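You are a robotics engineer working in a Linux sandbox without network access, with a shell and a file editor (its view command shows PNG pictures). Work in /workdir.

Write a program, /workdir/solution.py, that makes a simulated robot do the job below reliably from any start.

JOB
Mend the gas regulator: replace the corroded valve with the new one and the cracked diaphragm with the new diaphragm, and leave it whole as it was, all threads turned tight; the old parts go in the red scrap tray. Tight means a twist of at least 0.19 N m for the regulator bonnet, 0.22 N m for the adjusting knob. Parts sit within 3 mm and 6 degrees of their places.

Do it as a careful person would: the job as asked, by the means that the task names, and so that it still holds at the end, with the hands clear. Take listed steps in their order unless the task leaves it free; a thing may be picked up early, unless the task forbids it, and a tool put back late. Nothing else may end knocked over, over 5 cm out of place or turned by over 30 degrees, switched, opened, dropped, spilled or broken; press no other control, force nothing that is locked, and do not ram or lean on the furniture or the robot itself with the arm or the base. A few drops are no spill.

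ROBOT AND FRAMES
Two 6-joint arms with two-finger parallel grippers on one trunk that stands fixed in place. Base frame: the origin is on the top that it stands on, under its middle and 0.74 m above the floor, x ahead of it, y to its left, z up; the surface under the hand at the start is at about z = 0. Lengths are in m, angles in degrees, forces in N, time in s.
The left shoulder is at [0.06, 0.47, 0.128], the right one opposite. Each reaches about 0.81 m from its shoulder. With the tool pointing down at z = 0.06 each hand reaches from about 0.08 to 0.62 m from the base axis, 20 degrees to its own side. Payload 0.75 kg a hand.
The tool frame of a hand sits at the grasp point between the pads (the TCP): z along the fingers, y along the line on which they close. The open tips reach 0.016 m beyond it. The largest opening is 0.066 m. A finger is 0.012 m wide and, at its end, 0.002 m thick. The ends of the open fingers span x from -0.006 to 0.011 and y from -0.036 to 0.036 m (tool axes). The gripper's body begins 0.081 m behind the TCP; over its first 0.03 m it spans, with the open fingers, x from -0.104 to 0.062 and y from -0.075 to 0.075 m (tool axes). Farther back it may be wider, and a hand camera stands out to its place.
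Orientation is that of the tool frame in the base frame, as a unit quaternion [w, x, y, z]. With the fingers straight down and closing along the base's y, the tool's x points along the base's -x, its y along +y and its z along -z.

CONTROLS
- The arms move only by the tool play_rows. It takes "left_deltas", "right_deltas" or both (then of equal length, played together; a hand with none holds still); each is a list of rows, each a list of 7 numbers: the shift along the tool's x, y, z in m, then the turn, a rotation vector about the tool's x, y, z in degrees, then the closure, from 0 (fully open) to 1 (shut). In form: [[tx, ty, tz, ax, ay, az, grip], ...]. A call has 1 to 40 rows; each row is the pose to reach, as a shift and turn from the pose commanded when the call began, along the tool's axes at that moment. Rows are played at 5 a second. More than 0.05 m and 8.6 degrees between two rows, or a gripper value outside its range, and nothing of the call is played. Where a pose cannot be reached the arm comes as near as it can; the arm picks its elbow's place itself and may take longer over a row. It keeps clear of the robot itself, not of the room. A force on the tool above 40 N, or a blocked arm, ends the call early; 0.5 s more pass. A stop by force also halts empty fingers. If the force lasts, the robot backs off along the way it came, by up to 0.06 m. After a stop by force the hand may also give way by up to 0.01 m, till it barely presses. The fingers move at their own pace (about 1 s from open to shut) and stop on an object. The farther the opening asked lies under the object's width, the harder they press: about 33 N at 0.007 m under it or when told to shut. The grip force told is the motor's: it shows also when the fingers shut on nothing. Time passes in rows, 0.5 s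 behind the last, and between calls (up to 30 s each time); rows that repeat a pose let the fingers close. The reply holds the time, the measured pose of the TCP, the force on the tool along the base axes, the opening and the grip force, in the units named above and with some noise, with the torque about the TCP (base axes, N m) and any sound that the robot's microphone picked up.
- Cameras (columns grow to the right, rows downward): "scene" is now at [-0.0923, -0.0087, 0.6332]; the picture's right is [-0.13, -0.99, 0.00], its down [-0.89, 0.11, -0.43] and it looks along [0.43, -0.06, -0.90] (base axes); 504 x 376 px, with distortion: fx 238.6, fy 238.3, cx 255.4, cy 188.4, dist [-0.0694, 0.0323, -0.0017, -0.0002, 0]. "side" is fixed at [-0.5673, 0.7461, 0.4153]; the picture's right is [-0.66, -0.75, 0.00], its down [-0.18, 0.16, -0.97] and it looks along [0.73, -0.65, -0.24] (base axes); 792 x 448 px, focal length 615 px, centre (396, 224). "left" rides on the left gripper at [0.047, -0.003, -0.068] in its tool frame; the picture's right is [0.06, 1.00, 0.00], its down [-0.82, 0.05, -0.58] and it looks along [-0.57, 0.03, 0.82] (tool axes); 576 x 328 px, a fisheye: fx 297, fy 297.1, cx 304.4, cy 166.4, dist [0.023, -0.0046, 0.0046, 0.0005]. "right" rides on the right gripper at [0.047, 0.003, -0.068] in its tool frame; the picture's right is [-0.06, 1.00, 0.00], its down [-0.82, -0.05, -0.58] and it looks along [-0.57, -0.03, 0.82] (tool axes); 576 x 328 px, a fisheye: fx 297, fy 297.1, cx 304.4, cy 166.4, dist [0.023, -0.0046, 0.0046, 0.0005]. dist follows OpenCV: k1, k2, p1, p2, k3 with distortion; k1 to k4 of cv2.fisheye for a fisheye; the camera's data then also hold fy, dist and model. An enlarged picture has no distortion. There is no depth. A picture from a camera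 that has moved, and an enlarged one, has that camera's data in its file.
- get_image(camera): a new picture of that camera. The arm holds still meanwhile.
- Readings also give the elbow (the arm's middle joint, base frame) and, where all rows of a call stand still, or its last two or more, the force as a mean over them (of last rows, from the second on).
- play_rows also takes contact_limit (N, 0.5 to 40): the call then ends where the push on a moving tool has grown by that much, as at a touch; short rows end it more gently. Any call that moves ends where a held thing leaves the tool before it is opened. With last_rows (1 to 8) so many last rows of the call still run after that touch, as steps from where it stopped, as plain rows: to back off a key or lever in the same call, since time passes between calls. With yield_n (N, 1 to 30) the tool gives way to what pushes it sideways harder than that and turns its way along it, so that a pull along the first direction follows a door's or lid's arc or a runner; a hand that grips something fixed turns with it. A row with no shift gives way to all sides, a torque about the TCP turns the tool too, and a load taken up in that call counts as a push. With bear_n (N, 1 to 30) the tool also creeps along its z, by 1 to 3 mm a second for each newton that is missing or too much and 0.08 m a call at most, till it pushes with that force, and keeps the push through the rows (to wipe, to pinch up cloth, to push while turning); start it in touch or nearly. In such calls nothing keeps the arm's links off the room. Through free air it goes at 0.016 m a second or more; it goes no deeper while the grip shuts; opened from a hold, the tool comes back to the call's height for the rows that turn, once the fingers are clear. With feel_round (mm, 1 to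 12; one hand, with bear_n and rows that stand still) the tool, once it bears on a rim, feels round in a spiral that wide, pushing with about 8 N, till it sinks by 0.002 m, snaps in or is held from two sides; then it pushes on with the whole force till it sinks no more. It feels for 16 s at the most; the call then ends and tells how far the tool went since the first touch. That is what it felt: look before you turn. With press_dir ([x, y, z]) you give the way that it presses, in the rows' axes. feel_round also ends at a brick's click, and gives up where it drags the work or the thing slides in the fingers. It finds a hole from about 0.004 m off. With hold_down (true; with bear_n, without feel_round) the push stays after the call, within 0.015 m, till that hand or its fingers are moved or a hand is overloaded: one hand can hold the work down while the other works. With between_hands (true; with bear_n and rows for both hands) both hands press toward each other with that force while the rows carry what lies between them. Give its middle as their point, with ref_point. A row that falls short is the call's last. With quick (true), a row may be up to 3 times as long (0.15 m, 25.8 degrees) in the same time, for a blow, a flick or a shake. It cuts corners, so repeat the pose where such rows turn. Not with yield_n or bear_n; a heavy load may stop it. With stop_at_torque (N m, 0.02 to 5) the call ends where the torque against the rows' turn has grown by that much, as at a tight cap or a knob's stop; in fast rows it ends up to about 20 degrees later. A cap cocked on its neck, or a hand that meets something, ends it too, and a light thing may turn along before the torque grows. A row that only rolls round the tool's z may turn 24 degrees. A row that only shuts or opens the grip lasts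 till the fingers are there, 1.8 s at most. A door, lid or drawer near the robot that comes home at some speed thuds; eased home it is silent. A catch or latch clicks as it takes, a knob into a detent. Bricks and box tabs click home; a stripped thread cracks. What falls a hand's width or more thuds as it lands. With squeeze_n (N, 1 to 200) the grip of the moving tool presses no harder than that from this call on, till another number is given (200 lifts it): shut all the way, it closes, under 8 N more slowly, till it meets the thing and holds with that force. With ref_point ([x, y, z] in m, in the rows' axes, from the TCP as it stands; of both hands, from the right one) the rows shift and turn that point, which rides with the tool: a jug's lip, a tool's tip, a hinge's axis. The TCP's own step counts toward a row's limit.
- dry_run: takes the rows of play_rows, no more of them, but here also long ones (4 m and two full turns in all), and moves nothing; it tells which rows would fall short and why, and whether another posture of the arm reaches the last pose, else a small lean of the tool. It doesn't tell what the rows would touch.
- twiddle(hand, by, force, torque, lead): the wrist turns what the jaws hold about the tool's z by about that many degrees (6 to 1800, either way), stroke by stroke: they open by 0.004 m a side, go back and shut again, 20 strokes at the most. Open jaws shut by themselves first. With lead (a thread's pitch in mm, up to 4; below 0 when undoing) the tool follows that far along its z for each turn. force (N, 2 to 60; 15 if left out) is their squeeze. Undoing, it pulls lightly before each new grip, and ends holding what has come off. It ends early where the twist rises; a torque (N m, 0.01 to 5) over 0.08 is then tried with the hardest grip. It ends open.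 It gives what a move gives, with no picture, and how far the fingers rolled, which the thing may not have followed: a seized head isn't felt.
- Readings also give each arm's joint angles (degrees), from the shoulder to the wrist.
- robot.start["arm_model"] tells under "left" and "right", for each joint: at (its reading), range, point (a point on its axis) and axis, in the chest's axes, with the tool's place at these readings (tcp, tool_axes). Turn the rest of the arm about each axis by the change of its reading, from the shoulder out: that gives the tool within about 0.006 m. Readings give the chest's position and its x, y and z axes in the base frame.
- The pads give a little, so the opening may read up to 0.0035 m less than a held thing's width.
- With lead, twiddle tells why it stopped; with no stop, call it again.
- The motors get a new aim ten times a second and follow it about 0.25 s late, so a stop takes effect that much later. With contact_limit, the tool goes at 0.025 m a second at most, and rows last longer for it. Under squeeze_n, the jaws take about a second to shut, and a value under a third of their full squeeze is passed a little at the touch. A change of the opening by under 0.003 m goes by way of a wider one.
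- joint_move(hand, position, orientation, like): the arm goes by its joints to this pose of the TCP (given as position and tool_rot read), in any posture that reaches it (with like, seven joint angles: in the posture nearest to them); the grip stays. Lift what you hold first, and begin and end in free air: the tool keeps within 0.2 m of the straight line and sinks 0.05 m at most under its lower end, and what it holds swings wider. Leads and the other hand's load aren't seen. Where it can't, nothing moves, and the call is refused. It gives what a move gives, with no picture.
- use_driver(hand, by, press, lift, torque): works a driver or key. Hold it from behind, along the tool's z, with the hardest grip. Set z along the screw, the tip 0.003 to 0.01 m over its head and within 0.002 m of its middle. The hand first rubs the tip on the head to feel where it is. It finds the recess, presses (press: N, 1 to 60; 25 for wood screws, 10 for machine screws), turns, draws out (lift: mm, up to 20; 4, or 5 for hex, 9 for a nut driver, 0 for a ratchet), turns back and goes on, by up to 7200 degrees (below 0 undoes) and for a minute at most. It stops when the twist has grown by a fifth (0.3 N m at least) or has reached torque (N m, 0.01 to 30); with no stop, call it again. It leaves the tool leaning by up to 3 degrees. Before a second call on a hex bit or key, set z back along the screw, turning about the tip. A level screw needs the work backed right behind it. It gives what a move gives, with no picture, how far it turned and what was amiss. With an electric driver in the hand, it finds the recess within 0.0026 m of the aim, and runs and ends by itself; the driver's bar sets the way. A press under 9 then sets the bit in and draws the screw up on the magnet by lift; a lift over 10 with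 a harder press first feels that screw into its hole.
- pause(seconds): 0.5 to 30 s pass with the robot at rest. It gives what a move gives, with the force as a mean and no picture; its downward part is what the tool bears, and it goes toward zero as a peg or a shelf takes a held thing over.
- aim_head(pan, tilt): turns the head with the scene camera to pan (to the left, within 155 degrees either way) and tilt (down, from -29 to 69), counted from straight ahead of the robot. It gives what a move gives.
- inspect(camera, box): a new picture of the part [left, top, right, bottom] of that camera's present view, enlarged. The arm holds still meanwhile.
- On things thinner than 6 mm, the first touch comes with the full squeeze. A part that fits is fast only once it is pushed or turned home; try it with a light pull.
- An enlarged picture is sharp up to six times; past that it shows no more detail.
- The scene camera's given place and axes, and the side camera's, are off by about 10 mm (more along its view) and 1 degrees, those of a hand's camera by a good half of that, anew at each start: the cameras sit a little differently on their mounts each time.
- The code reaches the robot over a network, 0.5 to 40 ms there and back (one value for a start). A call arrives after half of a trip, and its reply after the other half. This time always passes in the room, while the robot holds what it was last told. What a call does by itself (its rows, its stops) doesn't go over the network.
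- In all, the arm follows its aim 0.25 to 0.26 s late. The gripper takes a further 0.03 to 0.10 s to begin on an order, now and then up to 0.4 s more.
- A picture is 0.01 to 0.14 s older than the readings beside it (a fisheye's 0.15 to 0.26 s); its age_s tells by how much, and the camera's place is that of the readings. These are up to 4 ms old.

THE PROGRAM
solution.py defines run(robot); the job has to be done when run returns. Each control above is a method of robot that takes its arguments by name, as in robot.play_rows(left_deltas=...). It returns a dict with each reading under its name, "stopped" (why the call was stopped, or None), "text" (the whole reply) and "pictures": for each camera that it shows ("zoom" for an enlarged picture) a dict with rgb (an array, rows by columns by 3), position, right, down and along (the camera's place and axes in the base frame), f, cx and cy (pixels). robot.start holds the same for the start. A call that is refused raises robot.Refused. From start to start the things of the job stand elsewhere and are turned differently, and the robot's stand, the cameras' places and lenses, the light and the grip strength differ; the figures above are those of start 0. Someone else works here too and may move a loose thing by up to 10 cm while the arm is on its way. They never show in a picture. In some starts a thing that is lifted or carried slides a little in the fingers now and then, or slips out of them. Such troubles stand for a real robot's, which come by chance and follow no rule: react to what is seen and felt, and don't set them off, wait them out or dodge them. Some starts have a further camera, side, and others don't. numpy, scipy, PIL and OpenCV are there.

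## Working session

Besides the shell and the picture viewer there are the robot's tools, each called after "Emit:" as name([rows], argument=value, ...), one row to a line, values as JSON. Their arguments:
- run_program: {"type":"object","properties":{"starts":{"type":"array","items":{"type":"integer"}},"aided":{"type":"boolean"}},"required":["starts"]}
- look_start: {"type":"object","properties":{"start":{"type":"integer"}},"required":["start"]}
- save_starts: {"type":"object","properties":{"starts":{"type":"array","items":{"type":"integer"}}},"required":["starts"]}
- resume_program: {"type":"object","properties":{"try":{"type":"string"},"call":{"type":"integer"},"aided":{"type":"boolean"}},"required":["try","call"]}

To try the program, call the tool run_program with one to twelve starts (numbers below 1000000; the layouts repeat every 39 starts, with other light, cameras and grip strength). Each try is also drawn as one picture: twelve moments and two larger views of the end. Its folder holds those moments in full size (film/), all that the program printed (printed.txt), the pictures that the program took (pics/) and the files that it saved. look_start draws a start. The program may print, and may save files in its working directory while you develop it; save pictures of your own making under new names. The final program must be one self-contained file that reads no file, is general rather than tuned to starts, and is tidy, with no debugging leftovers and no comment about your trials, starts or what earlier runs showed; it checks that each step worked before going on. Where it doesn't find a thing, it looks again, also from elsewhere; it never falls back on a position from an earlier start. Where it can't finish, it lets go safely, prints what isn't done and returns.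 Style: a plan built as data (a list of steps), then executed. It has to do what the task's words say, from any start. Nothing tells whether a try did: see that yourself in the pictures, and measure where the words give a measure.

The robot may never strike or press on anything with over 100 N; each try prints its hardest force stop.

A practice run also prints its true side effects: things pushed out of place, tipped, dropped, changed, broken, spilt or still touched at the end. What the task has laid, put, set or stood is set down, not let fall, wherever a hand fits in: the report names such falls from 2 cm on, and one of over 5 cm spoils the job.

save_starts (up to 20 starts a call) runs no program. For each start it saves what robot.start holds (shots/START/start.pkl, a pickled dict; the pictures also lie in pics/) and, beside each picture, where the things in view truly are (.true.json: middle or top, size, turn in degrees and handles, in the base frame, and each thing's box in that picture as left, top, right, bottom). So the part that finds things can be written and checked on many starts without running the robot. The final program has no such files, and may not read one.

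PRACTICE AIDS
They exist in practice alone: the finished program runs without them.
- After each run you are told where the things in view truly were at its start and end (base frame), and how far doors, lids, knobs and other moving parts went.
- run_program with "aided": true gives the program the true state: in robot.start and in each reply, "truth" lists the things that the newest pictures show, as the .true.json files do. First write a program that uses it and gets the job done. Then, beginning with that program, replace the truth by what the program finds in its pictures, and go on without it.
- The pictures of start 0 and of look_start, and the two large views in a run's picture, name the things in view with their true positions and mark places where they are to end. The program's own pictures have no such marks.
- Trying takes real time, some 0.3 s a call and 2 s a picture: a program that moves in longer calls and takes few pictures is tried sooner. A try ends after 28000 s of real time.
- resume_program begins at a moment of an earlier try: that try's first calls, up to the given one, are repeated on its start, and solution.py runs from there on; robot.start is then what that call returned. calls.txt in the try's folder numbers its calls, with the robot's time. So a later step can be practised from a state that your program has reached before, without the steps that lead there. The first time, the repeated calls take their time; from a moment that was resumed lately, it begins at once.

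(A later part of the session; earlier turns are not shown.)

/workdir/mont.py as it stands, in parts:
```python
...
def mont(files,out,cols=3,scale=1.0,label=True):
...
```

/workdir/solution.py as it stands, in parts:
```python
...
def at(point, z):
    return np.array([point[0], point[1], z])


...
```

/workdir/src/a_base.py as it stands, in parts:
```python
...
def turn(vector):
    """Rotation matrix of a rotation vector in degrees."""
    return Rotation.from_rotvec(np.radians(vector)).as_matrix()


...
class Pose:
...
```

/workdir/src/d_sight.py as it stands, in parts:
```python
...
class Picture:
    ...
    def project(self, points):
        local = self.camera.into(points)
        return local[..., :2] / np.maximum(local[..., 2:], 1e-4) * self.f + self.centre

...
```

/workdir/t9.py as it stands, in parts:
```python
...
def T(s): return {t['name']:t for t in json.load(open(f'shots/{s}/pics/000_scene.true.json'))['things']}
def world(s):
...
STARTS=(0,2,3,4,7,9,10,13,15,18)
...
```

```bash
cd /workdir && cat src/c_shapes.py src/d_sight.py
```

```text
# ---------------------------------------------------------------- shapes

NO_EDGES = np.zeros((0, 3)), np.zeros((0, 3))


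def straight_edges(ends, spacing):
    """Points along straight lines, and the lines' directions there."""
    points, tangents = [NO_EDGES[0]], [NO_EDGES[1]]
    for a, b in ends:
        count = int(norm(b - a) / spacing + 0.5)
        points.append(a + (np.arange(count)[:, None] + 0.5) / max(count, 1) * (b - a))
        tangents.append(np.tile(unit(b - a), (count, 1)))
    return np.vstack(points), np.vstack(tangents)


class Lathe:
    """A body of revolution. Its outline runs from the foot outward and up: (radius, height) in mm."""

    CELL = 0.1 * MM

    def __init__(self, outline, dull=(), spacing=1.2):
        self.outline = np.array(outline) * MM
        self.dull, self.spacing = dull, spacing * MM
        self.radius, self.height = self.outline.max(0)
        sides = np.roll(self.outline, -1, 0) - self.outline
        self.normals = unit(sides[:, ::-1] * [1, -1])
        both_halves = np.zeros((int(self.height / self.CELL) + 22, 2 * int(self.radius / self.CELL) + 23), np.uint8)
        middle = both_halves.shape[1] // 2
        for mirror in (1, -1):
            corners = self.outline * [mirror, 1] / self.CELL + [middle, 10]
            cv2.fillPoly(both_halves, [np.round(corners).astype(np.int32)], 1)
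        depth = (cv2.distanceTransform(1 - both_halves, cv2.DIST_L2, 5) - cv2.distanceTransform(both_halves, cv2.DIST_L2, 5))
        self.field = depth[:, middle:] * self.CELL

    def distance(self, points):
        cell = np.stack([points[..., 2] / self.CELL + 10, np.hypot(points[..., 0], points[..., 1]) / self.CELL], -1)
        near = np.clip(np.round(cell), 0, np.array(self.field.shape) - 1).astype(int)
        beyond = np.linalg.norm(cell - near, axis=-1) * self.CELL
        return self.field[near[..., 0], near[..., 1]] + np.where(beyond > self.CELL, beyond, 0)

    def edges(self, eye):
        """Rims and silhouette lines that face the eye."""
        found, lines = [], []
        for k, (r, z) in enumerate(self.outline):
            if k in self.dull:
                continue
            count = int(2 * math.pi * r / self.spacing)
            a = np.arange(count) * 2 * math.pi / max(count, 1)
            outward = np.c_[np.cos(a), np.sin(a), np.zeros(count)]
            facing = np.max([nr * (outward @ eye - r) + nz * (eye[2] - z) for nr, nz in self.normals[[k - 1, k]]], 0) > 0
            found.append((r * outward[facing] + z * UP, np.cross(UP, outward[facing])))
        for (r, z), (r2, z2), (nr, nz) in zip(self.outline, np.roll(self.outline, -1, 0), self.normals):
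            cosine = (r - nz * (eye[2] - z) / nr) / max(norm(eye[:2]), 1e-9) if nr > 0.1 else 1
            if abs(cosine) < 1:
                for outward in (toward(heading(eye) + s * math.degrees(math.acos(cosine))) for s in (1, -1)):
                    lines.append((r * outward + z * UP, r2 * outward + z2 * UP))
        found.append(straight_edges(lines, self.spacing))
        return tuple(np.vstack(column) for column in zip(*found))


class Box:
    """A block between two corners in mm; with a spacing, the rim of its top counts as edges."""

    def __init__(self, low, high, spacing=None):
        self.low, self.high, self.spacing = np.array(low) * MM, np.array(high) * MM, spacing

    def distance(self, points):
        beyond = np.maximum(self.low - points, points - self.high)
        return np.linalg.norm(np.maximum(beyond, 0), axis=-1) + np.minimum(beyond.max(-1), 0)

    def edges(self, eye):
        if self.spacing is None:
            return NO_EDGES
        (x0, y0, _), (x1, y1, z) = self.low, self.high
        corners = np.array([[x0, y0, z], [x1, y0, z], [x1, y1, z], [x0, y1, z]])
        return straight_edges(zip(corners, np.roll(corners, 1, 0)), self.spacing * MM)


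class Group:
    """Shapes at fixed poses to each other."""

    def __init__(self, members):
        self.members = [member if isinstance(member, tuple) else (member, Pose([0, 0, 0])) for member in members]

    def distance(self, points):
        return np.min([shape.distance(pose.into(points)) for shape, pose in self.members], 0)

    def edges(self, eye):
        found = [(pose, *shape.edges(pose.into(eye))) for shape, pose in self.members]
        return (np.vstack([pose.out(points) for pose, points, _ in found]),
                np.vstack([tangents @ pose.axes.T for pose, _, tangents in found]))


class Fingers:
    """The two tapering fingers at an opening, in the tool's frame."""

    FRONT, BACK, INSIDE, OUTSIDE = (8.65 * MM, 0.2), (-1.35 * MM, -0.39), (0.0, 0.115), (1.45 * MM, 0.447)

    def __init__(self, width):
        self.width = width

    def corner(self, face, flank, up, side):
        return np.array([face[0] + face[1] * up, side * (self.width / 2 + flank[0] + flank[1] * up), TIP - up])

    def distance(self, points):
        x, y, up = points[..., 0], np.abs(points[..., 1]) - self.width / 2, TIP - points[..., 2]
        front, back, inside, outside = (a + b * up for a, b in (self.FRONT, self.BACK, self.INSIDE, self.OUTSIDE))
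        front = np.where(up > 0.055, 0.03, front)
        return np.max([x - front, back - x, inside - y, y - np.minimum(outside, 0.029), -up, up - 0.075], 0)

    def edges(self, eye):
        lines = []
        for side in (1, -1):
            lines += [[self.corner(face, flank, up, side) for up in (0.0, 0.03)]
                      for face, flank in ((self.FRONT, self.OUTSIDE), (self.BACK, self.INSIDE))]
            lines.append([self.corner(face, self.INSIDE, 0.0, side) for face in (self.FRONT, self.BACK)])
        return straight_edges(lines, 0.5 * MM)

# ---------------------------------------------------------------- pictures

class Picture:
    """An enlarged picture, which has no distortion, and the pose of its camera."""

    def __init__(self, zoom, camera, screens=()):
        self.zoom, self.rgb = zoom, zoom["rgb"]
        self.f, self.centre = zoom["f"], np.array([zoom["cx"], zoom["cy"]]) - 0.5
        self.size = np.array(self.rgb.shape[1::-1])
        self.camera, self.screens = camera, list(screens)

    def project(self, points):
        local = self.camera.into(points)
        return local[..., :2] / np.maximum(local[..., 2:], 1e-4) * self.f + self.centre

    def rays(self, pixels):
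        flat = (np.asarray(pixels) - self.centre) / self.f
        return unit(np.concatenate([flat, np.ones_like(flat[..., :1])], -1)) @ self.camera.axes.T

    def on_plane(self, pixels, point, normal=UP):
        rays = self.rays(pixels)
        return self.camera.origin + rays * ((point - self.camera.origin) @ normal / (rays @ normal))[..., None]

    def scale(self, point):
        """Pixels a metre at a point."""
        return self.f / max(self.camera.into(point)[2], 0.01)

    def slopes_at(self, blur):
        smooth = cv2.GaussianBlur(np.sqrt(self.rgb * np.float32(128)), (0, 0), blur)
        return [cv2.Sobel(smooth, cv2.CV_32F, *order, scale=1 / 8) for order in ((1, 0), (0, 1))]

    @cached_property
    def slopes(self):
        return self.slopes_at(1.0)

    @cached_property
    def edge_maps(self):
        """For twelve directions, at half size, how clearly an edge of that direction runs near each pixel."""
        gx, gy = (slope[::2, ::2] for slope in self.slopes_at(1.4))
        across = [np.linalg.norm(gx * math.cos(a) + gy * math.sin(a), axis=2) for a in np.arange(12) * math.pi / 12]
        clear = [np.maximum(across[k] - 2 * across[k - 6] - 0.4, 0) for k in range(12)]
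        return [cv2.GaussianBlur(c / (c + 2), (0, 0), 1.0) for c in clear]

    def shows(self, points, own=None, others=()):
        """Which points lie in the picture with nothing between them and the camera."""
        pixels = self.project(points)
        seen = np.all((pixels > 3) & (pixels < self.size - 4), 1)
        near = np.r_[0.4 * 1.25 ** np.arange(9), np.arange(3, 40, 1.5), np.arange(40, 100, 3)] * MM
        path = points[seen, None] + unit(self.camera.origin - points[seen])[:, None] * near[:, None]
        screens = [(*screen, 1 * MM) for screen in self.screens] + [(*other, -0.3 * MM) for other in others]
        clear = np.ones(len(path), bool)
        for shape, pose, margin in screens + ([(*own, -0.2 * MM)] if own else []):
            clear[clear] = shape.distance(pose.into(path[clear])).min(1) > margin
        seen[seen] = clear
        return seen

    def outline(self, shape, pose, others=()):
        """The visible edges of a shape: points and tangents in the shape's frame."""
        points, tangents = shape.edges(pose.into(self.camera.origin))
        seen = self.shows(pose.out(points), (shape, pose), others)
        seen &= np.abs(np.sum(unit(points - pose.into(self.camera.origin)) * tangents, 1)) < 0.97
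        return points[seen], tangents[seen]

    def trace(self, points, tangents):
        """Pixels of edge points, and the edges' normals in the picture."""
        pixels = self.project(points)
        along = unit(self.project(points + 1e-4 * tangents) - pixels)
        return pixels, along[:, ::-1] * [1, -1]

    def nearest_edges(self, pixels, normals, reach):
        """For each pixel, the offset along its normal to the best edge within reach, and how clear that edge is."""
        steps = np.arange(-math.ceil(reach) - 1, math.ceil(reach) + 2)
        spots = (pixels[:, None] + normals[:, None] * steps[:, None]).astype(np.float32)
        gx, gy = (cv2.remap(slope, spots[..., 0], spots[..., 1], cv2.INTER_LINEAR) for slope in self.slopes)
        nx, ny = normals[:, None, :1], normals[:, None, 1:]
        across, along = np.linalg.norm(gx * nx + gy * ny, axis=2), np.linalg.norm(gx * ny - gy * nx, axis=2)
        before, here, after = across[:, :-2], across[:, 1:-1], across[:, 2:]
        clear = np.maximum(here - 2 * along[:, 1:-1] - 0.4, 0) * ((here >= before) & (here > after))
        clear = clear / (clear + 1.5)
        offsets = steps[1:-1] + np.clip((after - before) / np.maximum(4 * here - 2 * before - 2 * after, 1e-6), -0.5, 0.5)
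        best = np.arange(len(pixels)), np.argmax(clear * np.exp(-2 * (offsets / reach) ** 2), 1)
        return offsets[best], clear[best]


# ---------------------------------------------------------------- fitting shapes to pictures

@dataclass
class Guess:
    """A pose and how unsure it is: standard deviations of shifts (mm) and turns (degrees) about a point."""
    pose: Pose
    about: np.ndarray
    doubt: tuple
    frame: np.ndarray = None


@dataclass
class Fit:
    pose: Pose
    score: float = 0.0
    count: int = 0


def refine(shape, guess, pictures, others=(), start=None, reaches=(9, 7, 5, 4, 3, 3, 2.5, 2.5)):
    """Moves a shape until its edges lie on those in the pictures."""
    pose, pivot = start or guess.pose, guess.pose.into(guess.about)
    frame = np.eye(3) if guess.frame is None else guess.frame
    prior = np.kron(np.eye(2), frame.T) / (np.array(guess.doubt) * np.repeat([MM, math.pi / 180], 3))[:, None]
    for count, reach in enumerate(reaches):
        if count % 4 == 0:
            outlines = [picture.outline(shape, pose, others) for picture in pictures]
        about = pose.out(pivot)
        rows = [prior]
        misses = [prior @ np.r_[guess.about - about, np.radians(turn_of(guess.pose.axes @ pose.axes.T))]]
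        hits = [np.zeros(0)]
        for picture, (points, tangents) in zip(pictures, outlines):
            if len(points):
                points = pose.out(points)
                pixels, normals = picture.trace(points, tangents @ pose.axes.T)
                offsets, clear = picture.nearest_edges(pixels, normals, reach)
                slant = np.sum(normals * (pixels - picture.centre), 1) / picture.f
                pull = np.c_[normals, -slant] @ picture.camera.axes.T * picture.f / picture.camera.into(points)[:, 2:]
                weight = np.sqrt(clear) / (1 + (2.5 * offsets / reach) ** 2) / (0.6 * reach)
                rows.append(np.c_[pull, np.cross(points - about, pull)] * weight[:, None])
                misses.append(offsets * weight)
                hits.append(clear * np.exp(-(offsets / 1.5) ** 2))
        step = np.linalg.lstsq(np.vstack(rows), np.concatenate(misses), rcond=None)[0]
        pose = pose.turned(turn(np.degrees(step[3:])), about).shifted(step[:3])
    hits = np.concatenate(hits)
    return Fit(pose, hits.sum() / (len(hits) + 15), len(hits))


def sweep(shape, guess, picture, radius, normal, others=()):
    """The best few poses, and their scores, that lie within a radius of a guess in a plane."""
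    points, tangents = picture.outline(shape, guess.pose, others)
    if len(points) < 15:
        return []
    pixels, normals = picture.trace(guess.pose.out(points), tangents @ guess.pose.axes.T)
    reach = int(min(radius * picture.scale(guess.about) / 2, 110)) + 1
    maps = np.pad(picture.edge_maps, ((0, 0), (reach, reach + 1), (reach, reach + 1)))
    directions = np.round(np.arctan2(normals[:, 1], normals[:, 0]) * 12 / math.pi).astype(int) % 12
    total = np.zeros((2 * reach + 1, 2 * reach + 1), np.float32)
    for k, (u, v) in zip(directions, np.round(pixels / 2).astype(int)):
        total += maps[k, v:v + 2 * reach + 1, u:u + 2 * reach + 1]
    peaks = np.argwhere(total == ndimage.maximum_filter(total, 5))
    found = []
    for v, u in sorted(peaks, key=lambda peak: -total[tuple(peak)])[:3]:
        spot = picture.on_plane(picture.project(guess.about) + 2.0 * (np.array([u, v]) - reach), guess.about, normal)
        found.append((total[v, u] / (len(points) + 15), guess, spot - guess.about))
    return found


def search(shape, guesses, picture, radius, others=(), level=True, keep=5):
    """Fits, the best first, near any of the guesses: along the table, or else across the line of sight."""
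    found = []
    for guess in guesses:
        found += sweep(shape, guess, picture, radius, UP if level else unit(guess.about - picture.camera.origin), others)
    fits = []
    for _, guess, shift in sorted(found, key=lambda item: -item[0])[:keep]:
        fits.append(refine(shape, replace(guess, pose=guess.pose.shifted(shift), about=guess.about + shift), [picture], others))
    return sorted(fits, key=lambda fit: -fit.score)
```

```bash
cd /workdir && cat src/e_calibration.py src/f_things.py dev.py exp.py off.py t6.py t9.py mk.sh pr.sh mont.py
```

```text
# ---------------------------------------------------------------- self-calibration

TABLE = (0.0, 0.48), (-0.45, 0.45)


def top_view(picture, cell, area=TABLE, height=0.0):
    """The picture redrawn on a level grid (rows along x, columns along y), the grid, and where it is well seen."""
    grid = np.stack(np.meshgrid(*(np.arange(*span, cell) for span in area), [height], indexing="ij"), -1)[:, :, 0]
    pixels = picture.project(grid).astype(np.float32)
    steep = unit(picture.camera.origin - grid)[..., 2] > 0.5
    seen = steep & np.all((pixels > 2) & (pixels < picture.size - 3), -1)
    return cv2.remap(picture.rgb, pixels[..., 0], pixels[..., 1], cv2.INTER_CUBIC), grid, seen


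def grain_marks(picture):
    """Marks in the table's grain: their places, their rays in the camera's frame and their descriptions."""
    rgb, grid, seen = top_view(picture, 1 * MM)
    red, green, blue = np.moveaxis(cv2.GaussianBlur(rgb, (0, 0), 2).astype(np.float32) + 1, -1, 0)
    wood = seen & (red > 45) & (red > 1.08 * green) & (red < 2 * green) & (blue > 0.55 * green)
    grey = cv2.cvtColor(rgb, cv2.COLOR_RGB2GRAY).astype(np.float32) + 4
    grain = np.clip(128 + 500 * np.log(cv2.GaussianBlur(grey, (0, 0), 0.8) / cv2.GaussianBlur(grey, (0, 0), 10)), 0, 255)
    grain, mask = grain.astype(np.uint8), cv2.erode(wood.astype(np.uint8), np.ones((13, 13)))
    sift = cv2.SIFT_create(contrastThreshold=0.02, edgeThreshold=14)
    marks = {mark.pt: mark for mark in sift.detect(grain, mask) if mark.size > 2.2}
    marks = sorted(marks.values(), key=lambda mark: -mark.response)[:1200]
    if len(marks) < 20:
        return None
    for mark in marks:
        mark.angle = 0
    marks, descriptions = sift.compute(grain, marks)
    places = grid[0, 0] + np.array([(mark.pt[1] - 0.25, mark.pt[0] - 0.25, 0) for mark in marks]) * MM
    return places[:, :2].astype(np.float32), unit(picture.camera.into(places)), np.sqrt(descriptions / descriptions.sum(1)[:, None])


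def shared_marks(first, second):
    """The rays, in both cameras, of the marks that two pictures share."""
    likeness = np.where(cdist(first[0], second[0]) < 0.09, first[2] @ second[2].T, 0)
    partner = likeness.argmax(1)
    runner_up, best = np.partition(likeness, -2, 1)[:, -2:].T
    chosen = np.flatnonzero((1 - best < 0.7 * (1 - runner_up)) & (best > 0.85))
    if len(chosen) >= 12:
        agree = cv2.findHomography(first[0][chosen] / MM, second[0][partner[chosen]] / MM, cv2.RANSAC, 1.5)[1]
        chosen = chosen[agree.ravel() > 0]
    if len(chosen) < 12:
        return None
    chosen = chosen[::1 + len(chosen) // 80]
    return first[1][chosen], second[1][partner[chosen]]


def find_fingertips(pictures, arm):
    """The point between the open fingertips in the camera's frame, or None. Blending the pictures blurs all else."""
    blend = np.mean([picture.rgb for picture in pictures], 0).astype(np.float32)
    picture = Picture({**pictures[0].zoom, "rgb": blend}, arm.nominal_mount)
    tips, sight = TIP * UP, unit(TIP * UP - arm.nominal_mount.origin)
    guesses = [Guess(Pose(depth * sight), tips + depth * sight, (5, 5, 5, 1, 1, 1)) for depth in np.arange(-16, 16.1, 1) * MM]
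    fits = search(Fingers(OPENING), guesses, picture, 0.02, level=False, keep=10)
    return picture.camera.into(fits[0].pose.out(tips)) if fits and fits[0].score > 0.6 else None


def calibrate(arms, views, fingertips):
    """Finds the arms' errors and the scene camera's, so that all views agree on the grain of the table.

    A view is a picture with its arm and joint readings, or with None twice for the scene camera.
    Returns the scene camera's correction and how many marks fit in each view."""
    marks = [grain_marks(picture) for picture, _, _ in views]
    pairs = [(i, j, shared_marks(marks[i], marks[j])) for i, j in combinations(range(len(views)), 2)
             if marks[i] and marks[j] and (views[i][1] or views[j][1])]
    pairs = [pair for pair in pairs if pair[2]]
    if not pairs:
        raise Failed("the cameras do not recognise the table")
    owners = np.concatenate([np.tile([i, j], (len(rays[0]), 1)) for i, j, rays in pairs])
    rays = np.concatenate([np.stack(rays, 1) for _, _, rays in pairs])
    spread = np.r_[ERROR_SPREAD, ERROR_SPREAD, [15 * MM] * 3, [1.5] * 3]

    def misses(x):
        errors = x * spread
        for arm, own in zip(arms, errors[:26].reshape(2, 13)):
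            arm.set_errors(own)
        scene = Pose(errors[26:29], turn(errors[29:]))
        cameras = [arm.tool_at(q).carry(arm.mount) if arm else picture.camera.carry(scene) for picture, arm, q in views]
        origins, axes = np.array([c.origin for c in cameras])[owners], np.array([c.axes for c in cameras])[owners]
        sights = np.einsum("nkij,nkj->nki", axes, rays)
        lengths = -origins[..., 2] / sights[..., 2]
        places = origins + sights * lengths[..., None]
        apart = (places[:, 0] - places[:, 1])[:, :2] / (0.0017 * lengths.mean(1, keepdims=True))
        tips = [(arm.mount.out(seen) - TIP * UP) / (0.03 * MM) for arm, seen in fingertips]
        return np.concatenate([apart.ravel(), *tips, 2 * x]), scene

    x, count = np.zeros(len(spread)), 2 * len(rays)
    for tolerance in (60, 15, 4, 1.5, 1):
        weights = np.ones(len(misses(x)[0]))
        weights[:count] = 1 / np.hypot(1, np.linalg.norm(misses(x)[0][:count].reshape(-1, 2), axis=1) / tolerance).repeat(2) ** 2
        x = least_squares(lambda x: weights * misses(x)[0], x, method="lm", max_nfev=4 * len(x)).x
    left, scene = misses(x)
    fitting = np.linalg.norm(left[:count].reshape(-1, 2), axis=1) < 2
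    return scene, np.bincount(owners[fitting].ravel(), minlength=len(views))


# ---------------------------------------------------------------- the things of the job (mm)

VALVE = Lathe([(0, 0), (6, 0), (7, 1), (7, 8.9), (7.3, 9.4), (7, 10), (7, 21), (6, 22), (3.95, 22), (0, 22)], (4,), 0.6)
DIAPHRAGM = Lathe([(0, 14), (8, 14), (8, 0), (23, 0), (23, 2.8), (11.2, 2.8), (11.2, 17.6), (9.85, 19), (0, 19)])
RING = Lathe([(17.4, 0), (22, 0), (23, 1), (23, 11), (22, 12), (17.4, 12)])
SPRING = Lathe([(13.9, 0), (15.9, 2.1), (15.9, 35.9), (13.9, 38), (11.9, 35.9), (11.9, 2.1)])
BUTTON = Lathe([(0, 0), (10, 0), (11, 1), (11, 6), (16, 6), (16, 13.45), (14.5, 15), (0, 15)])
CAPPED_SPRING = Lathe([(0, 32), (11.9, 32), (11.9, 2.1), (13.9, 0), (15.9, 2.1), (16, 38), (16, 45.45), (14.5, 47), (0, 47)], (1,))
BONNET = Lathe([(0, 58), (18, 58), (18, 25), (26.5, 22), (26.5, 0), (30, 0), (30, 25.1), (22.2, 31.2), (22, 63.2), (16.6, 69.3),
                (9, 69.3), (9, 74.7), (17.4, 77.5), (17.4, 88.5), (15.6, 90.5), (0, 90.5)], (1, 2, 3), 1.5)
HOUSING = Lathe([(0, 14), (20, 14), (20, 32.4), (34, 32.4), (34, 56), (32, 58), (26.2, 58), (26.2, 70), (25.2, 72), (24.1, 72),
                 (23.6, 66), (8, 66), (8, 58), (0, 58)], (1, 2, 12), 1.5)
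GAUGE = Lathe([(0, 35), (25, 35), (25, 55.3), (21.6, 55), (0, 55)], (1,), 3)
BODY = Group([HOUSING, (GAUGE, Pose([0.0427, 0.0545, 0])), (GAUGE, Pose([-0.0427, 0.0545, 0])),
              Box((-95, -65, 0), (95, 75, 14), 5), Box((-93, -14, 32), (-30, 14, 60)), Box((30, -10, 36), (61, 10, 56)),
              Box((-35, 24, 38), (35, 42, 52))])
REGULATOR = Group([BODY, (BONNET, Pose([0, 0, 0.059]))])
BOARD = Box((-100, -130, 0), (100, 130, 9), 5)
TRAY = Group([Box((-75, -60, 0), (75, 60, 4)), Box((-75, -60, 0), (-69, 60, 28), 4), Box((69, -60, 0), (75, 60, 28), 4),
              Box((-75, -60, 0), (75, -54, 28), 4), Box((-75, 54, 0), (75, 60, 28), 4)])

import pickle
np.set_printoptions(suppress=True,linewidth=170,precision=2)
def show(a,tag=''):
    T=a.tool;p,R=T.origin,T.axes
    print(tag,'t',a.reply['time'],p*1000,'tilt',np.degrees(R[:2,2]),'yaw %.1f'%heading(-R[:,0]),'F',a.force,'T',a.torque,'w %.1f'%(a.width*1000),a.reply[a.hand+'_gripper_force'],a.reply['stopped'] or '')
def extra(r):
    keys=('time','left','right','chest','head')
    return ' | '.join(l for l in r['text'].split('\n') if not l.startswith(keys))
def truth(r,names=None):
    for t in r.get('truth',[]):
        if any(k in t['name'] for k in (names or ['valve','diaph','bonnet','knob','spring','ring','button','body'])): print('   T',t['name'],t.get('centre'),t.get('size'),'yaw',t.get('yaw'),'tilt',t.get('tilt'),t.get('foot_top_z'))
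SHOTS=[]
def shot(robot,a,box,tag=''):
    rep=robot.inspect(camera=a.hand if a else 'scene',box=box);p=dict(rep['pictures']['zoom']);p.update(tag=tag,truth=rep.get('truth'),hand=a.hand if a else 'scene')
    if a: p.update(q=a.q,C=a.camera.origin,R=a.camera.axes,tool=(a.tool.origin,a.tool.axes),width=a.width)
    else: p.update(C=np.array(p['position']),R=np.c_[p['right'],p['down'],p['along']])
    SHOTS.append(p);return rep
def dump(): pickle.dump(SHOTS,open('shots.pkl','wb'))
def look(robot,a,pt,size,tag=''):
    v=a.camera.into(pt);t=math.atan2(norm(v[:2]),v[2]);uv=np.array([304.4,166.4])+297*t*unit(v[:2]);r=297*size/2/norm(v)
    return shot(robot,a,[int(max(0,uv[0]-r)),int(max(0,uv[1]-r)),int(min(576,uv[0]+r)),int(min(328,uv[1]+r))],tag)
POSES=[(.22,-.22,.24,60,0),(.30,-.28,.22,150,-15),(.30,-.10,.22,170,10),(.24,-.02,.22,95,25),(.30,-.12,.22,100,-20),(.32,-.25,.2,125,25),(.2,-.08,.22,20,15),(.22,-.16,.22,-30,-15),(.25,-.2,.22,-70,15),(.24,-.06,.22,60,-5)]
def run(robot):
    r,l=Arm(robot,'right'),Arm(robot,'left');r.other,l.other=l,r
    def go(a,x,y,z,yaw,lean):
        q=a.solve(Pose([x,y*a.side,z],pointing(yaw*a.side,lean)))
        if q is None: print('unreachable',x,y,z,yaw,lean);return False
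        a.follow(a.arc(a.q,q));return True
    for a in (r,l): go(a,.33,-.42,.25,10,0)
    S=robot.start['pictures']['scene'];C=Pose(S['position'],np.c_[S['right'],S['down'],S['along']])
    for x,y in ((.3,0),(.13,-.27),(.13,0),(.13,.27),(.38,.27),(.38,0),(.38,-.27)):
        v=C.into([x,y,0]);uv=v[:2]/v[2]*S['f']+[S['cx'],S['cy']];h=np.array([.5,.4] if x==.3 else [.19,.15])*S['f']/v[2]
        shot(robot,None,[int(t) for t in np.r_[np.maximum(uv-h,0),np.minimum(uv+h,[504,376])]],'scene')
    for a in (r,l):
        for k,p in enumerate(POSES):
            if go(a,*p):
                shot(robot,a,[90,0,520,328],'cal')
                if k==0: look(robot,a,a.tool.out([0,0,0.008]),0.1,'fingers')
        go(a,.33,-.42,.25,10,0)
    dump()
"""offline helpers"""
import glob,pickle,sys,time
for _f in sorted(glob.glob('src/*.py')): exec(compile(open(_f).read(),_f,'exec'))
from mont import mont
np.set_printoptions(suppress=True,linewidth=170,precision=2)
def shots(d): return pickle.load(open((f'runs/{d}' if d.endswith('/') else glob.glob(f'runs/{d}*')[0])+'/shots.pkl','rb'))
def pic(p):
    P=Picture(p,Pose(p['C'],p['R']),[(Fingers(p['width']),Pose(*p['tool']))] if 'width' in p else []);P.raw=p;return P
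def draw(P,items,others=(),k=1,im=None,col=(0,255,0)):
    im=cv2.resize(P.rgb,None,fx=k,fy=k,interpolation=cv2.INTER_CUBIC) if im is None else im
    for sh,po in items:
        pts,_=P.outline(sh,po,others)
        for u in (P.project(po.out(pts))+.5)*k-.5: cv2.circle(im,tuple(int(x) for x in np.round(u*16)),14,col,-1,cv2.LINE_AA,4)
    return im
from off import *
def load(s,run='017'):
    S=shots(f'{run}_start{s}/');arms={h:Chain(h) for h in ('right','left')}
    return S,arms
def cal(S,arms,use=True,sel=None):
    views=[(pic(p),arms.get(p['hand']),p.get('q')) for p in S if p['tag'] in('cal','scene')][1:]
    if sel: views=views[:6]+[v for k,v in enumerate(views[6:]) if k%10 in sel]
    tips=[(a,find_fingertips([v[0] for v in views if v[1] is a],a)) for a in arms.values()]
    scene,cnt=calibrate(list(arms.values()),views,[t for t in tips if t[1] is not None] if use else [])
    return scene,cnt,tips
if __name__=='__main__':
  for s in (0,2,3,4,7,9,10,13,15,18):
    S,arms=load(s);t=time.time();scene,cnt,tips=cal(S,arms,False)
    print(s,'%.1fs'%(time.time()-t),cnt)
    for a,tp in tips: print('   ',a.hand,np.degrees(a.zeros),(a.mount.origin-a.nominal_mount.origin)*1000,turn_of(a.mount.axes@a.nominal_mount.axes.T),'%.1f'%(a.longer*1000),'tip',None if tp is None else a.mount.out(tp)*1000)
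from t6 import *
import json
def T(s): return {t['name']:t for t in json.load(open(f'shots/{s}/pics/000_scene.true.json'))['things']}
def world(s):
    try: return pickle.load(open(f'/tmp/cal{s}.pkl','rb'))
    except FileNotFoundError: pass
    S,arms=load(s);scene,cnt,tips=cal(S,arms);out=[]
    for p in S:
        p=dict(p)
        if p['hand']=='scene': c=Pose(p['C'],p['R']).carry(scene)
        else: a=arms[p['hand']];t=a.tool_at(p['q']);c=t.carry(a.mount);p['tool']=(t.origin,t.axes)
        p['C'],p['R']=c.origin,c.axes;out.append(p)
    pickle.dump(out,open(f'/tmp/cal{s}.pkl','wb'));return out
STARTS=(0,2,3,4,7,9,10,13,15,18)
if __name__=='__main__':
  for s in STARTS:
    W=world(s);t=T(s);c=at(t['regulator bonnet']['centre'],0);po=Pose(c,turn([0,0,t['regulator body']['yaw']]));res={}
    for p in W:
        P=pic(p)
        if P.shows(np.array([c+[0,0,.15],c+[0,0,.06]])).all() and norm(P.camera.origin-c)<(1 if p['hand']=='scene' else .42):
            F=search(REGULATOR,[Guess(po,c+.05*UP,(9,9,.5,.2,.2,2))],P,.015)
            if F and F[0].score>.2: res.setdefault(p['hand'],[]).append([*(F[0].pose.origin-c)[:2]*1000,heading(F[0].pose.axes[:,0])-t['regulator body']['yaw'],F[0].score])
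    print(s,' | '.join(f'{h} n{len(v)} {np.mean(v,0)} sd {np.std(v,0)[:2]}' for h,v in res.items()))
#!/bin/bash
cd /workdir; cat src/*.py dev.py ${1:-exp.py} > solution.py; python3 -m py_compile solution.py
#!/bin/bash
d=$(ls -d runs/* | tail -${1:-1} | head -1); echo $d; cat $d/printed.txt
import sys,numpy as np
from PIL import Image, ImageDraw
def mont(files,out,cols=3,scale=1.0,label=True):
    ims=[Image.open(f).convert('RGB') if isinstance(f,str) else Image.fromarray(f) for f in files]
    ims=[i.resize((int(i.width*scale),int(i.height*scale)),Image.LANCZOS) for i in ims]
    w=max(i.width for i in ims);h=max(i.height for i in ims)
    rows=(len(ims)+cols-1)//cols
    M=Image.new('RGB',(w*cols,h*rows))
    for k,i in enumerate(ims):
        if label and isinstance(files[k],str): ImageDraw.Draw(i).text((3,3),files[k].split('/')[-1],fill=(0,255,0))
        M.paste(i,((k%cols)*w,(k//cols)*h))
    M.save(out)
if __name__=='__main__':
    mont(sys.argv[4:],sys.argv[1],int(sys.argv[2]),float(sys.argv[3]))
```

View /workdir/start0/pics/000_scene.png

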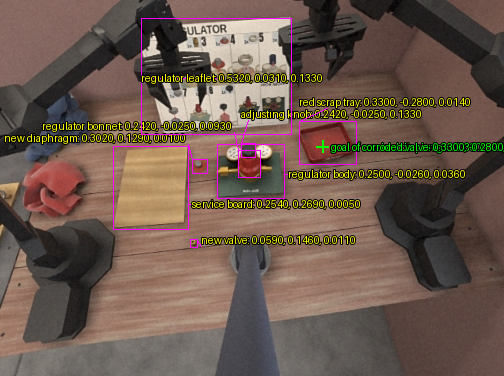

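```bash
cd /workdir && cat > /tmp/a.py <<'E'
from t9 import *
for s in range(20):
    t=T(s)
    if s==0:
        for k,v in t.items(): print(k,v)
    print(s,' | '.join(f"{k.split()[-1][:5] if 'new' not in k else 'n'+k.split()[-1][:4]} {np.round(np.array(v.get('centre',[0,0,0]))*1000).astype(int)} y{v.get('yaw')} t{v.get('tilt')}" for k,v in t.items() if any(x in k for x in ('new','body','tray','board'))))
E
PYTHONPATH=. python3 /tmp/a.py; ls runs | tail -20
```

```text
007_start0
008_start0
009_start0
010_start0
011_start0
012_start0
013_start0
014_start0
015_start0
016_start0
017_start0
017_start10
017_start13
017_start15
017_start18
017_start2
017_start3
017_start4
017_start7
017_start9Traceback (most recent call last):
  File "/tmp/a.py", line 1, in <module>
    from t9 import *
  File "/workdir/t9.py", line 1, in <module>
    from t6 import *
  File "/workdir/t6.py", line 1, in <module>
    from off import *
  File "/workdir/off.py", line 3, in <module>
    for _f in sorted(glob.glob('src/*.py')): exec(compile(open(_f).read(),_f,'exec'))
                                             ~~~~^^^^^^^^^^^^^^^^^^^^^^^^^^^^^^^^^^^^
  File "src/a_base.py", line 6, in <module>
    import cv2
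ModuleNotFoundError: No module named 'cv2'
```

```bash
cd /workdir && cp /tmp/a.py tmp.py && python3 tmp.py
```

```text
regulator body {'name': 'regulator body', 'centre': [0.25, -0.026, 0.036], 'size': [0.19, 0.145, 0.072], 'yaw': -94.0, 'tilt': 0, 'foot_top_z': [0.0, 0.072], 'box': [217, 144, 284, 198]}
new valve {'name': 'new valve', 'centre': [0.059, 0.146, 0.011], 'size': [0.014, 0.014, 0.022], 'yaw': 126.0, 'tilt': 0, 'foot_top_z': [0.0, 0.022], 'box': [190, 239, 197, 247]}
new diaphragm {'name': 'new diaphragm', 'centre': [0.302, 0.129, 0.01], 'size': [0.046, 0.046, 0.019], 'yaw': 146.0, 'tilt': 0, 'foot_top_z': [0.0, 0.019], 'box': [192, 159, 207, 173]}
regulator bonnet {'name': 'regulator bonnet', 'centre': [0.242, -0.025, 0.093], 'size': [0.06, 0.06, 0.069], 'yaw': -94.0, 'tilt': 0, 'foot_top_z': [0.059, 0.128], 'box': [238, 150, 260, 177]}
adjusting knob {'name': 'adjusting knob', 'centre': [0.242, -0.025, 0.133], 'size': [0.036, 0.036, 0.032], 'yaw': -94.0, 'tilt': 0, 'foot_top_z': [0.117, 0.149], 'box': [241, 143, 255, 157]}
scrap tray {'name': 'scrap tray', 'top': [0.33, -0.28, 0.004], 'size': [0.144, 0.114], 'yaw': -83.0}
regulator leaflet {'name': 'regulator leaflet', 'centre': [0.532, 0.031, 0.133], 'size': [0.42, 0.193, 0.265], 'yaw': -92.0, 'tilt': 0, 'foot_top_z': [0.0, 0.265], 'box': [141, 18, 291, 134]}
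service board {'name': 'service board', 'centre': [0.254, 0.269, 0.005], 'size': [0.2, 0.26, 0.009], 'yaw': -92.0, 'tilt': 0, 'foot_top_z': [0.0, 0.009], 'box': [113, 146, 188, 229]}
red scrap tray {'name': 'red scrap tray', 'centre': [0.33, -0.28, 0.014], 'size': [0.15, 0.12, 0.028], 'yaw': -83.0, 'tilt': 0, 'foot_top_z': [0.0, 0.028], 'box': [299, 121, 356, 164]}
0 body [250 -26  36] y-94.0 t0 | nvalv [ 59 146  11] y126.0 t0 | ndiap [302 129  10] y146.0 t0 | tray [0 0 0] y-83.0 tNone | board [254 269   5] y-92.0 t0 | tray [ 330 -280   14] y-83.0 t0
1 body [249   1  36] y-94.0 t0 | nvalv [275 214  20] y150.0 t0 | ndiap [255 281  19] y-62.0 t0 | tray [0 0 0] y-120.0 tNone | board [265 270   5] y-89.0 t0 | tray [ 257 -260   14] y-120.0 t0
2 body [239 -13  36] y-70.0 t0 | nvalv [147 236  20] y143.0 t0 | ndiap [328 166  19] y112.0 t0 | tray [0 0 0] y-75.0 tNone | tray [ 250 -303   14] y-75.0 t0 | board [276 264   5] y-89.0 t0
3 body [173 -18  36] y-88.0 t0 | nvalv [284 -79  11] y-74.0 t0 | ndiap [ 91 220  15] y102.0 t14 | tray [0 0 0] y-61.0 tNone | tray [ 280 -263   14] y-61.0 t0 | board [237 250   5] y-88.0 t0
4 body [277  13  36] y-94.0 t0 | nvalv [ 169 -118   11] y80.0 t0 | ndiap [279 228  19] y-178.0 t0 | tray [0 0 0] y-69.0 tNone | board [269 266   5] y-100.0 t0 | tray [ 263 -288   14] y-69.0 t0
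5 body [246 -59  36] y-84.0 t0 | nvalv [243 337  20] y-126.0 t0 | ndiap [414 -29  10] y-102.0 t0 | tray [0 0 0] y-93.0 tNone | board [340 236   5] y-98.0 t0 | tray [ 400 -264   14] y-93.0 t0
6 body [241 -18  36] y-82.0 t0 | nvalv [147 218  11] y155.0 t0 | ndiap [139 148  10] y65.0 t0 | tray [0 0 0] y-86.0 tNone | board [386 220   5] y-96.0 t0 | tray [ 444 -285   14] y-86.0 t0
7 body [159 -28  36] y-78.0 t0 | nvalv [ 71 295  11] y-78.0 t0 | ndiap [185 256  19] y-107.0 t0 | tray [0 0 0] y-93.0 tNone | tray [ 264 -261   14] y-93.0 t0 | board [264 222   5] y-89.0 t0
8 body [306 -77  36] y-101.0 t0 | nvalv [203 120  20] y21.0 t0 | ndiap [217 305  19] y127.0 t0 | tray [0 0 0] y-76.0 tNone | board [326 211   5] y-90.0 t0 | tray [ 368 -313   14] y-76.0 t0
9 body [234 -13  36] y-124.0 t0 | nvalv [279 288  20] y-152.0 t0 | ndiap [110 171  10] y7.0 t0 | tray [0 0 0] y-108.0 tNone | board [376 263   5] y-84.0 t0 | tray [ 414 -261   14] y-108.0 t0
10 body [249   0  36] y-122.0 t0 | nvalv [257 187  20] y154.0 t0 | ndiap [441  27  10] y-150.0 t0 | tray [0 0 0] y-90.0 tNone | tray [ 451 -270   14] y-90.0 t0 | board [351 259   5] y-101.0 t0
11 body [ 250 -130   36] y-100.0 t0 | nvalv [109 181  11] y40.0 t0 | ndiap [230  19  10] y-2.0 t0 | tray [0 0 0] y-84.0 tNone | tray [ 268 -368   14] y-84.0 t0 | board [281 191   5] y-94.0 t0 | board [151 714  10] y-90.0 t0
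12 body [244 -34  36] y-111.0 t0 | nvalv [289 173  20] y161.0 t0 | ndiap [342 204  19] y-92.0 t0 | tray [0 0 0] y-95.0 tNone | tray [ 395 -289   14] y-95.0 t0 | board [318 277   5] y-82.0 t0
13 body [342 -82  36] y-108.0 t0 | nvalv [ 202 -102   11] y-38.0 t0 | ndiap [304  80  15] y177.0 t14 | tray [0 0 0] y-107.0 tNone | tray [ 343 -336   14] y-107.0 t0 | board [284 199   5] y-96.0 t0
14 body [296 -51  36] y-87.0 t0 | nvalv [351 213  20] y146.0 t0 | ndiap [128 231  10] y45.0 t0 | tray [0 0 0] y-65.0 tNone | board [388 209   5] y-87.0 t0 | tray [ 437 -266   14] y-65.0 t0
15 body [410 -25  36] y-57.0 t0 | nvalv [192 -13  11] y149.0 t0 | ndiap [133 210  10] y-159.0 t0 | tray [0 0 0] y-84.0 tNone | board [373 224   5] y-87.0 t0 | tray [ 447 -263   14] y-84.0 t0
16 body [172  -5  36] y-99.0 t0 | nvalv [305  11  11] y146.0 t0 | ndiap [245 272  19] y-100.0 t0 | tray [0 0 0] y-117.0 tNone | tray [ 278 -267   14] y-117.0 t0 | board [273 293   5] y-75.0 t0
17 body [247 -18  36] y-146.0 t0 | nvalv [ 86 251  11] y104.0 t0 | ndiap [175 278  19] y68.0 t0 | tray [0 0 0] y-67.0 tNone | tray [ 250 -293   14] y-67.0 t0 | board [243 229   5] y-91.0 t0
18 body [183 -66  36] y-114.0 t0 | nvalv [320 100   7] y171.0 t90 | ndiap [167 275  10] y40.0 t0 | tray [0 0 0] y-103.0 tNone | tray [ 306 -328   14] y-103.0 t0 | board [327 223   5] y-100.0 t0
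19 body [216   9  36] y-84.0 t0 | nvalv [218 321  11] y41.0 t0 | ndiap [413 -21  10] y59.0 t0 | tray [0 0 0] y-126.0 tNone | tray [ 386 -225   14] y-126.0 t0 | board [369 272   5] y-84.0 t0
```

```bash
cd /workdir && ls runs/017_start0 runs/017_start0/pics | head -20; head -5 runs/017_start0/calls.txt | cut -c1-200; cat runs/017_start0/pics/$(ls runs/017_start0/pics | grep json | sed -n 8p); df -h . | tail -1; du -sh runs; cat view.py
```

```text
runs/017_start0:
calls.txt
film
film.png
pics
printed.txt
shots.pkl
solution.py

runs/017_start0/pics:
000_left.json
000_left.png
000_right.json
000_right.png
000_scene.json
000_scene.png
000_side.json
000_side.png
004_zoom.json
004_zoom.png
1 4.0 s play_rows
2 7.7 s play_rows
3 7.7 s inspect
4 7.7 s inspect
5 7.7 s inspect
{"position": [-0.0924, -0.0086, 0.6332], "right": [-0.127, -0.9919, 0.0], "down": [-0.8932, 0.1143, -0.4349], "along": [0.4314, -0.0552, -0.9005], "f": 786.7, "cx": 631.9, "cy": 51.4, "age_s": 0.047}/dev/vda        252G  2.5G   79G   4% /
783M	runs
import sys,glob,pickle,numpy as np,cv2
exec(open('src/a_base.py').read())
from mont import mont
def proj(p,X):
    v=(np.atleast_2d(X)-p['C'])@p['R'];return v[:,:2]/v[:,2:]*p['f']+[p['cx'],p['cy']]
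def last(n=1): return sorted(glob.glob('runs/*'))[-n]
def shots(d=None): return pickle.load(open((d or last())+'/shots.pkl','rb'))
def circ(im,p,c,r,col=(0,255,0)):
    a=np.linspace(0,2*np.pi,90);u=proj(p,np.array(c)+r*np.c_[np.cos(a),np.sin(a),0*a])
    cv2.polylines(im,[np.round((u-.5)*16).astype(np.int32)],True,col,1,cv2.LINE_AA,4)
if __name__=='__main__':
    S=shots(sys.argv[3] if len(sys.argv)>3 else None);ims=[]
    for i,p in enumerate(S):
        im=p['rgb'].copy();cv2.putText(im,f"{i} {p['tag']}",(4,20),0,.7,(0,255,0),2);ims.append(im)
    mont(ims,'pics/m.png',int(sys.argv[1]),float(sys.argv[2]))
```

```bash
cd /workdir && cat > tmp.py <<'E'
from t9 import *
ims=[]
for s in STARTS:
    W=world(s);P=pic(W[0])
    ims.append(P.rgb)
mont(ims,'pics/m.png',4,.8)
E
python3 tmp.py
```

```text
(no output)
```

View /workdir/pics/m.png

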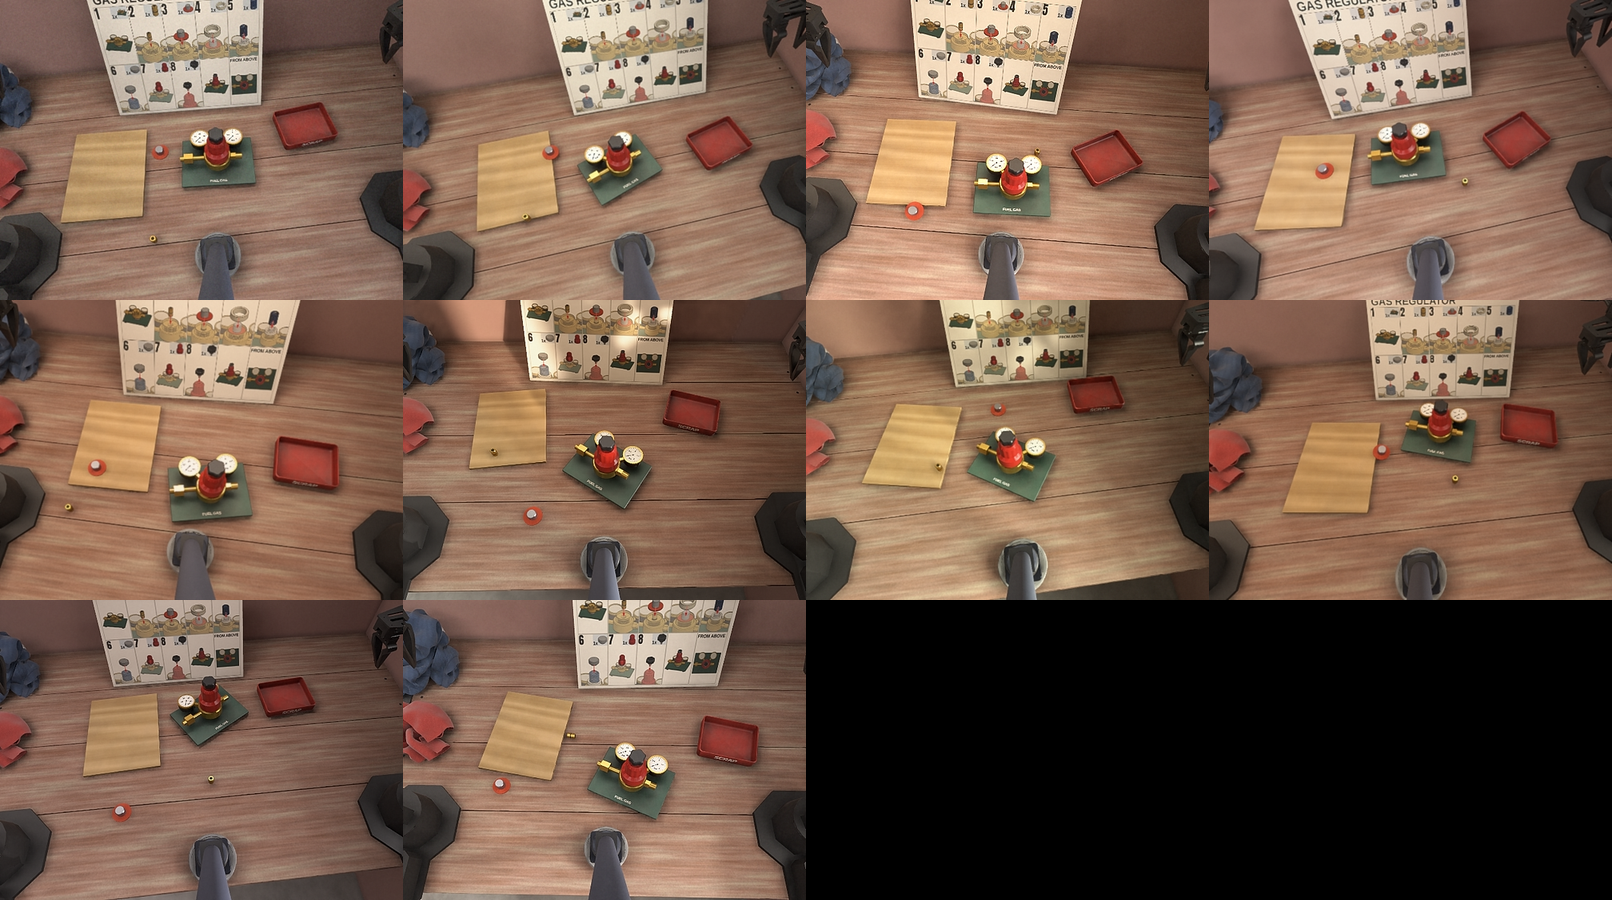

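```bash
cd /workdir && cat > tmp.py <<'E'
from t9 import *
def tints(rgb):
    L=np.log(cv2.GaussianBlur(rgb,(0,0),.8).astype(np.float32)+3)
    return np.dstack([L[...,0]-L[...,1],L[...,2]-L[...,1],L[...,1]])
for s in STARTS:
    W=world(s);P=pic(W[0]);t=T(s);C=tints(P.rgb)
    def samp(X):
        u=np.round(P.project(X)).astype(int);ok=np.all((u>=0)&(u<P.size),1);return C[u[ok,1],u[ok,0]]
    g=np.array([(x,y,0) for x in np.arange(.05,.45,.01) for y in np.arange(-.4,.4,.01)]);ref=np.median(samp(g),0)
    out=[f'{s} ref {ref}']
    def rect(name,xs,ys,z):
        po=Pose(at(t[name]['centre'],0),turn([0,0,t[name]['yaw']]))
        v=samp(po.out(np.array([(x,y,z(y)) for x in xs for y in ys])))-ref
        return f'{np.median(v,0)}'
    out.append('plate'+rect('regulator body',np.linspace(-.08,.08,9),np.linspace(-.06,-.045,3),lambda y:.014))
    out.append('tray'+rect('red scrap tray',np.linspace(-.05,.05,9),np.linspace(-.03,.03,5),lambda y:.004))
    out.append('board'+rect('service board',np.linspace(-.08,.08,9),np.linspace(-.1,.1,9),lambda y:.009))
    out.append('leaf'+rect('regulator leaflet',np.linspace(-.19,.19,30),np.linspace(-.09,-.04,9),lambda y:(y+.096)*1.96))
    print(*out)
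print(T(0)['regulator leaflet'],[ (round(T(s)['regulator leaflet']['centre'][0],3),round(T(s)['regulator leaflet']['centre'][1],3),T(s)['regulator leaflet']['yaw']) for s in range(20)])
E
python3 tmp.py
```

```text
0 ref [ 0.24 -0.16  4.77] plate[-0.36  0.04 -0.16] tray[ 0.56  0.04 -0.57] board[-0.03 -0.2   0.28] leaf[-0.18  0.08  0.47]
2 ref [ 0.24 -0.2   4.84] plate[-0.34  0.04 -0.13] tray[ 0.56  0.06 -0.59] board[-0.02 -0.19  0.26] leaf[-0.18  0.09  0.41]
3 ref [ 0.28 -0.23  4.91] plate[-0.37  0.03 -0.1 ] tray[ 0.57  0.04 -0.65] board[-0.03 -0.16  0.31] leaf[-0.17  0.09  0.46]
4 ref [ 0.26 -0.18  4.84] plate[-0.35  0.04 -0.1 ] tray[ 0.58  0.05 -0.66] board[-0.03 -0.18  0.31] leaf[-0.17  0.08  0.41]
7 ref [ 0.31 -0.25  4.77] plate[-0.35  0.05 -0.2 ] tray[ 0.53  0.07 -0.47] board[-0.03 -0.17  0.29] leaf[-0.17  0.09  0.44]
9 ref [ 0.3  -0.24  4.62] plate[-0.37  0.07 -0.06] tray[ 0.57  0.06 -0.6 ] board[-0.04 -0.19  0.34] leaf[-0.14  0.03  0.34]
10 ref [ 0.23 -0.27  4.83] plate[-0.42  0.02 -0.07] tray[ 0.65  0.01 -0.92] board[-0.02 -0.18  0.32] leaf[-0.14  0.06  0.25]
13 ref [ 0.32 -0.26  4.67] plate[-0.37  0.03 -0.17] tray[ 0.62  0.03 -0.7 ] board[-0.03 -0.2   0.28] leaf[-0.19  0.09  0.4 ]
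15 ref [ 0.27 -0.15  4.66] plate[-0.37  0.04 -0.22] tray[ 0.59  0.05 -0.69] board[-0.04 -0.19  0.3 ] leaf[-0.17  0.07  0.34]
18 ref [ 0.26 -0.18  4.78] plate[-0.39  0.04 -0.18] tray[ 0.59  0.06 -0.65] board[-0.03 -0.2   0.24] leaf[-0.18  0.09  0.41]
{'name': 'regulator leaflet', 'centre': [0.532, 0.031, 0.133], 'size': [0.42, 0.193, 0.265], 'yaw': -92.0, 'tilt': 0, 'foot_top_z': [0.0, 0.265], 'box': [141, 18, 291, 134]} [(0.532, 0.031, -92.0), (0.544, -0.012, -88.0), (0.543, -0.124, -90.0), (0.535, 0.066, -94.0), (0.545, -0.001, -90.0), (0.629, -0.008, -95.0), (0.642, -0.024, -90.0), (0.531, 0.032, -87.0), (0.587, -0.067, -93.0), (0.64, 0.015, -93.0), (0.637, -0.058, -92.0), (0.544, -0.156, -89.0), (0.627, -0.024, -92.0), (0.574, -0.117, -94.0), (0.638, -0.001, -90.0), (0.651, 0.06, -90.0), (0.548, -0.04, -91.0), (0.539, 0.0, -92.0), (0.594, -0.117, -88.0), (0.648, -0.037, -91.0)]
```

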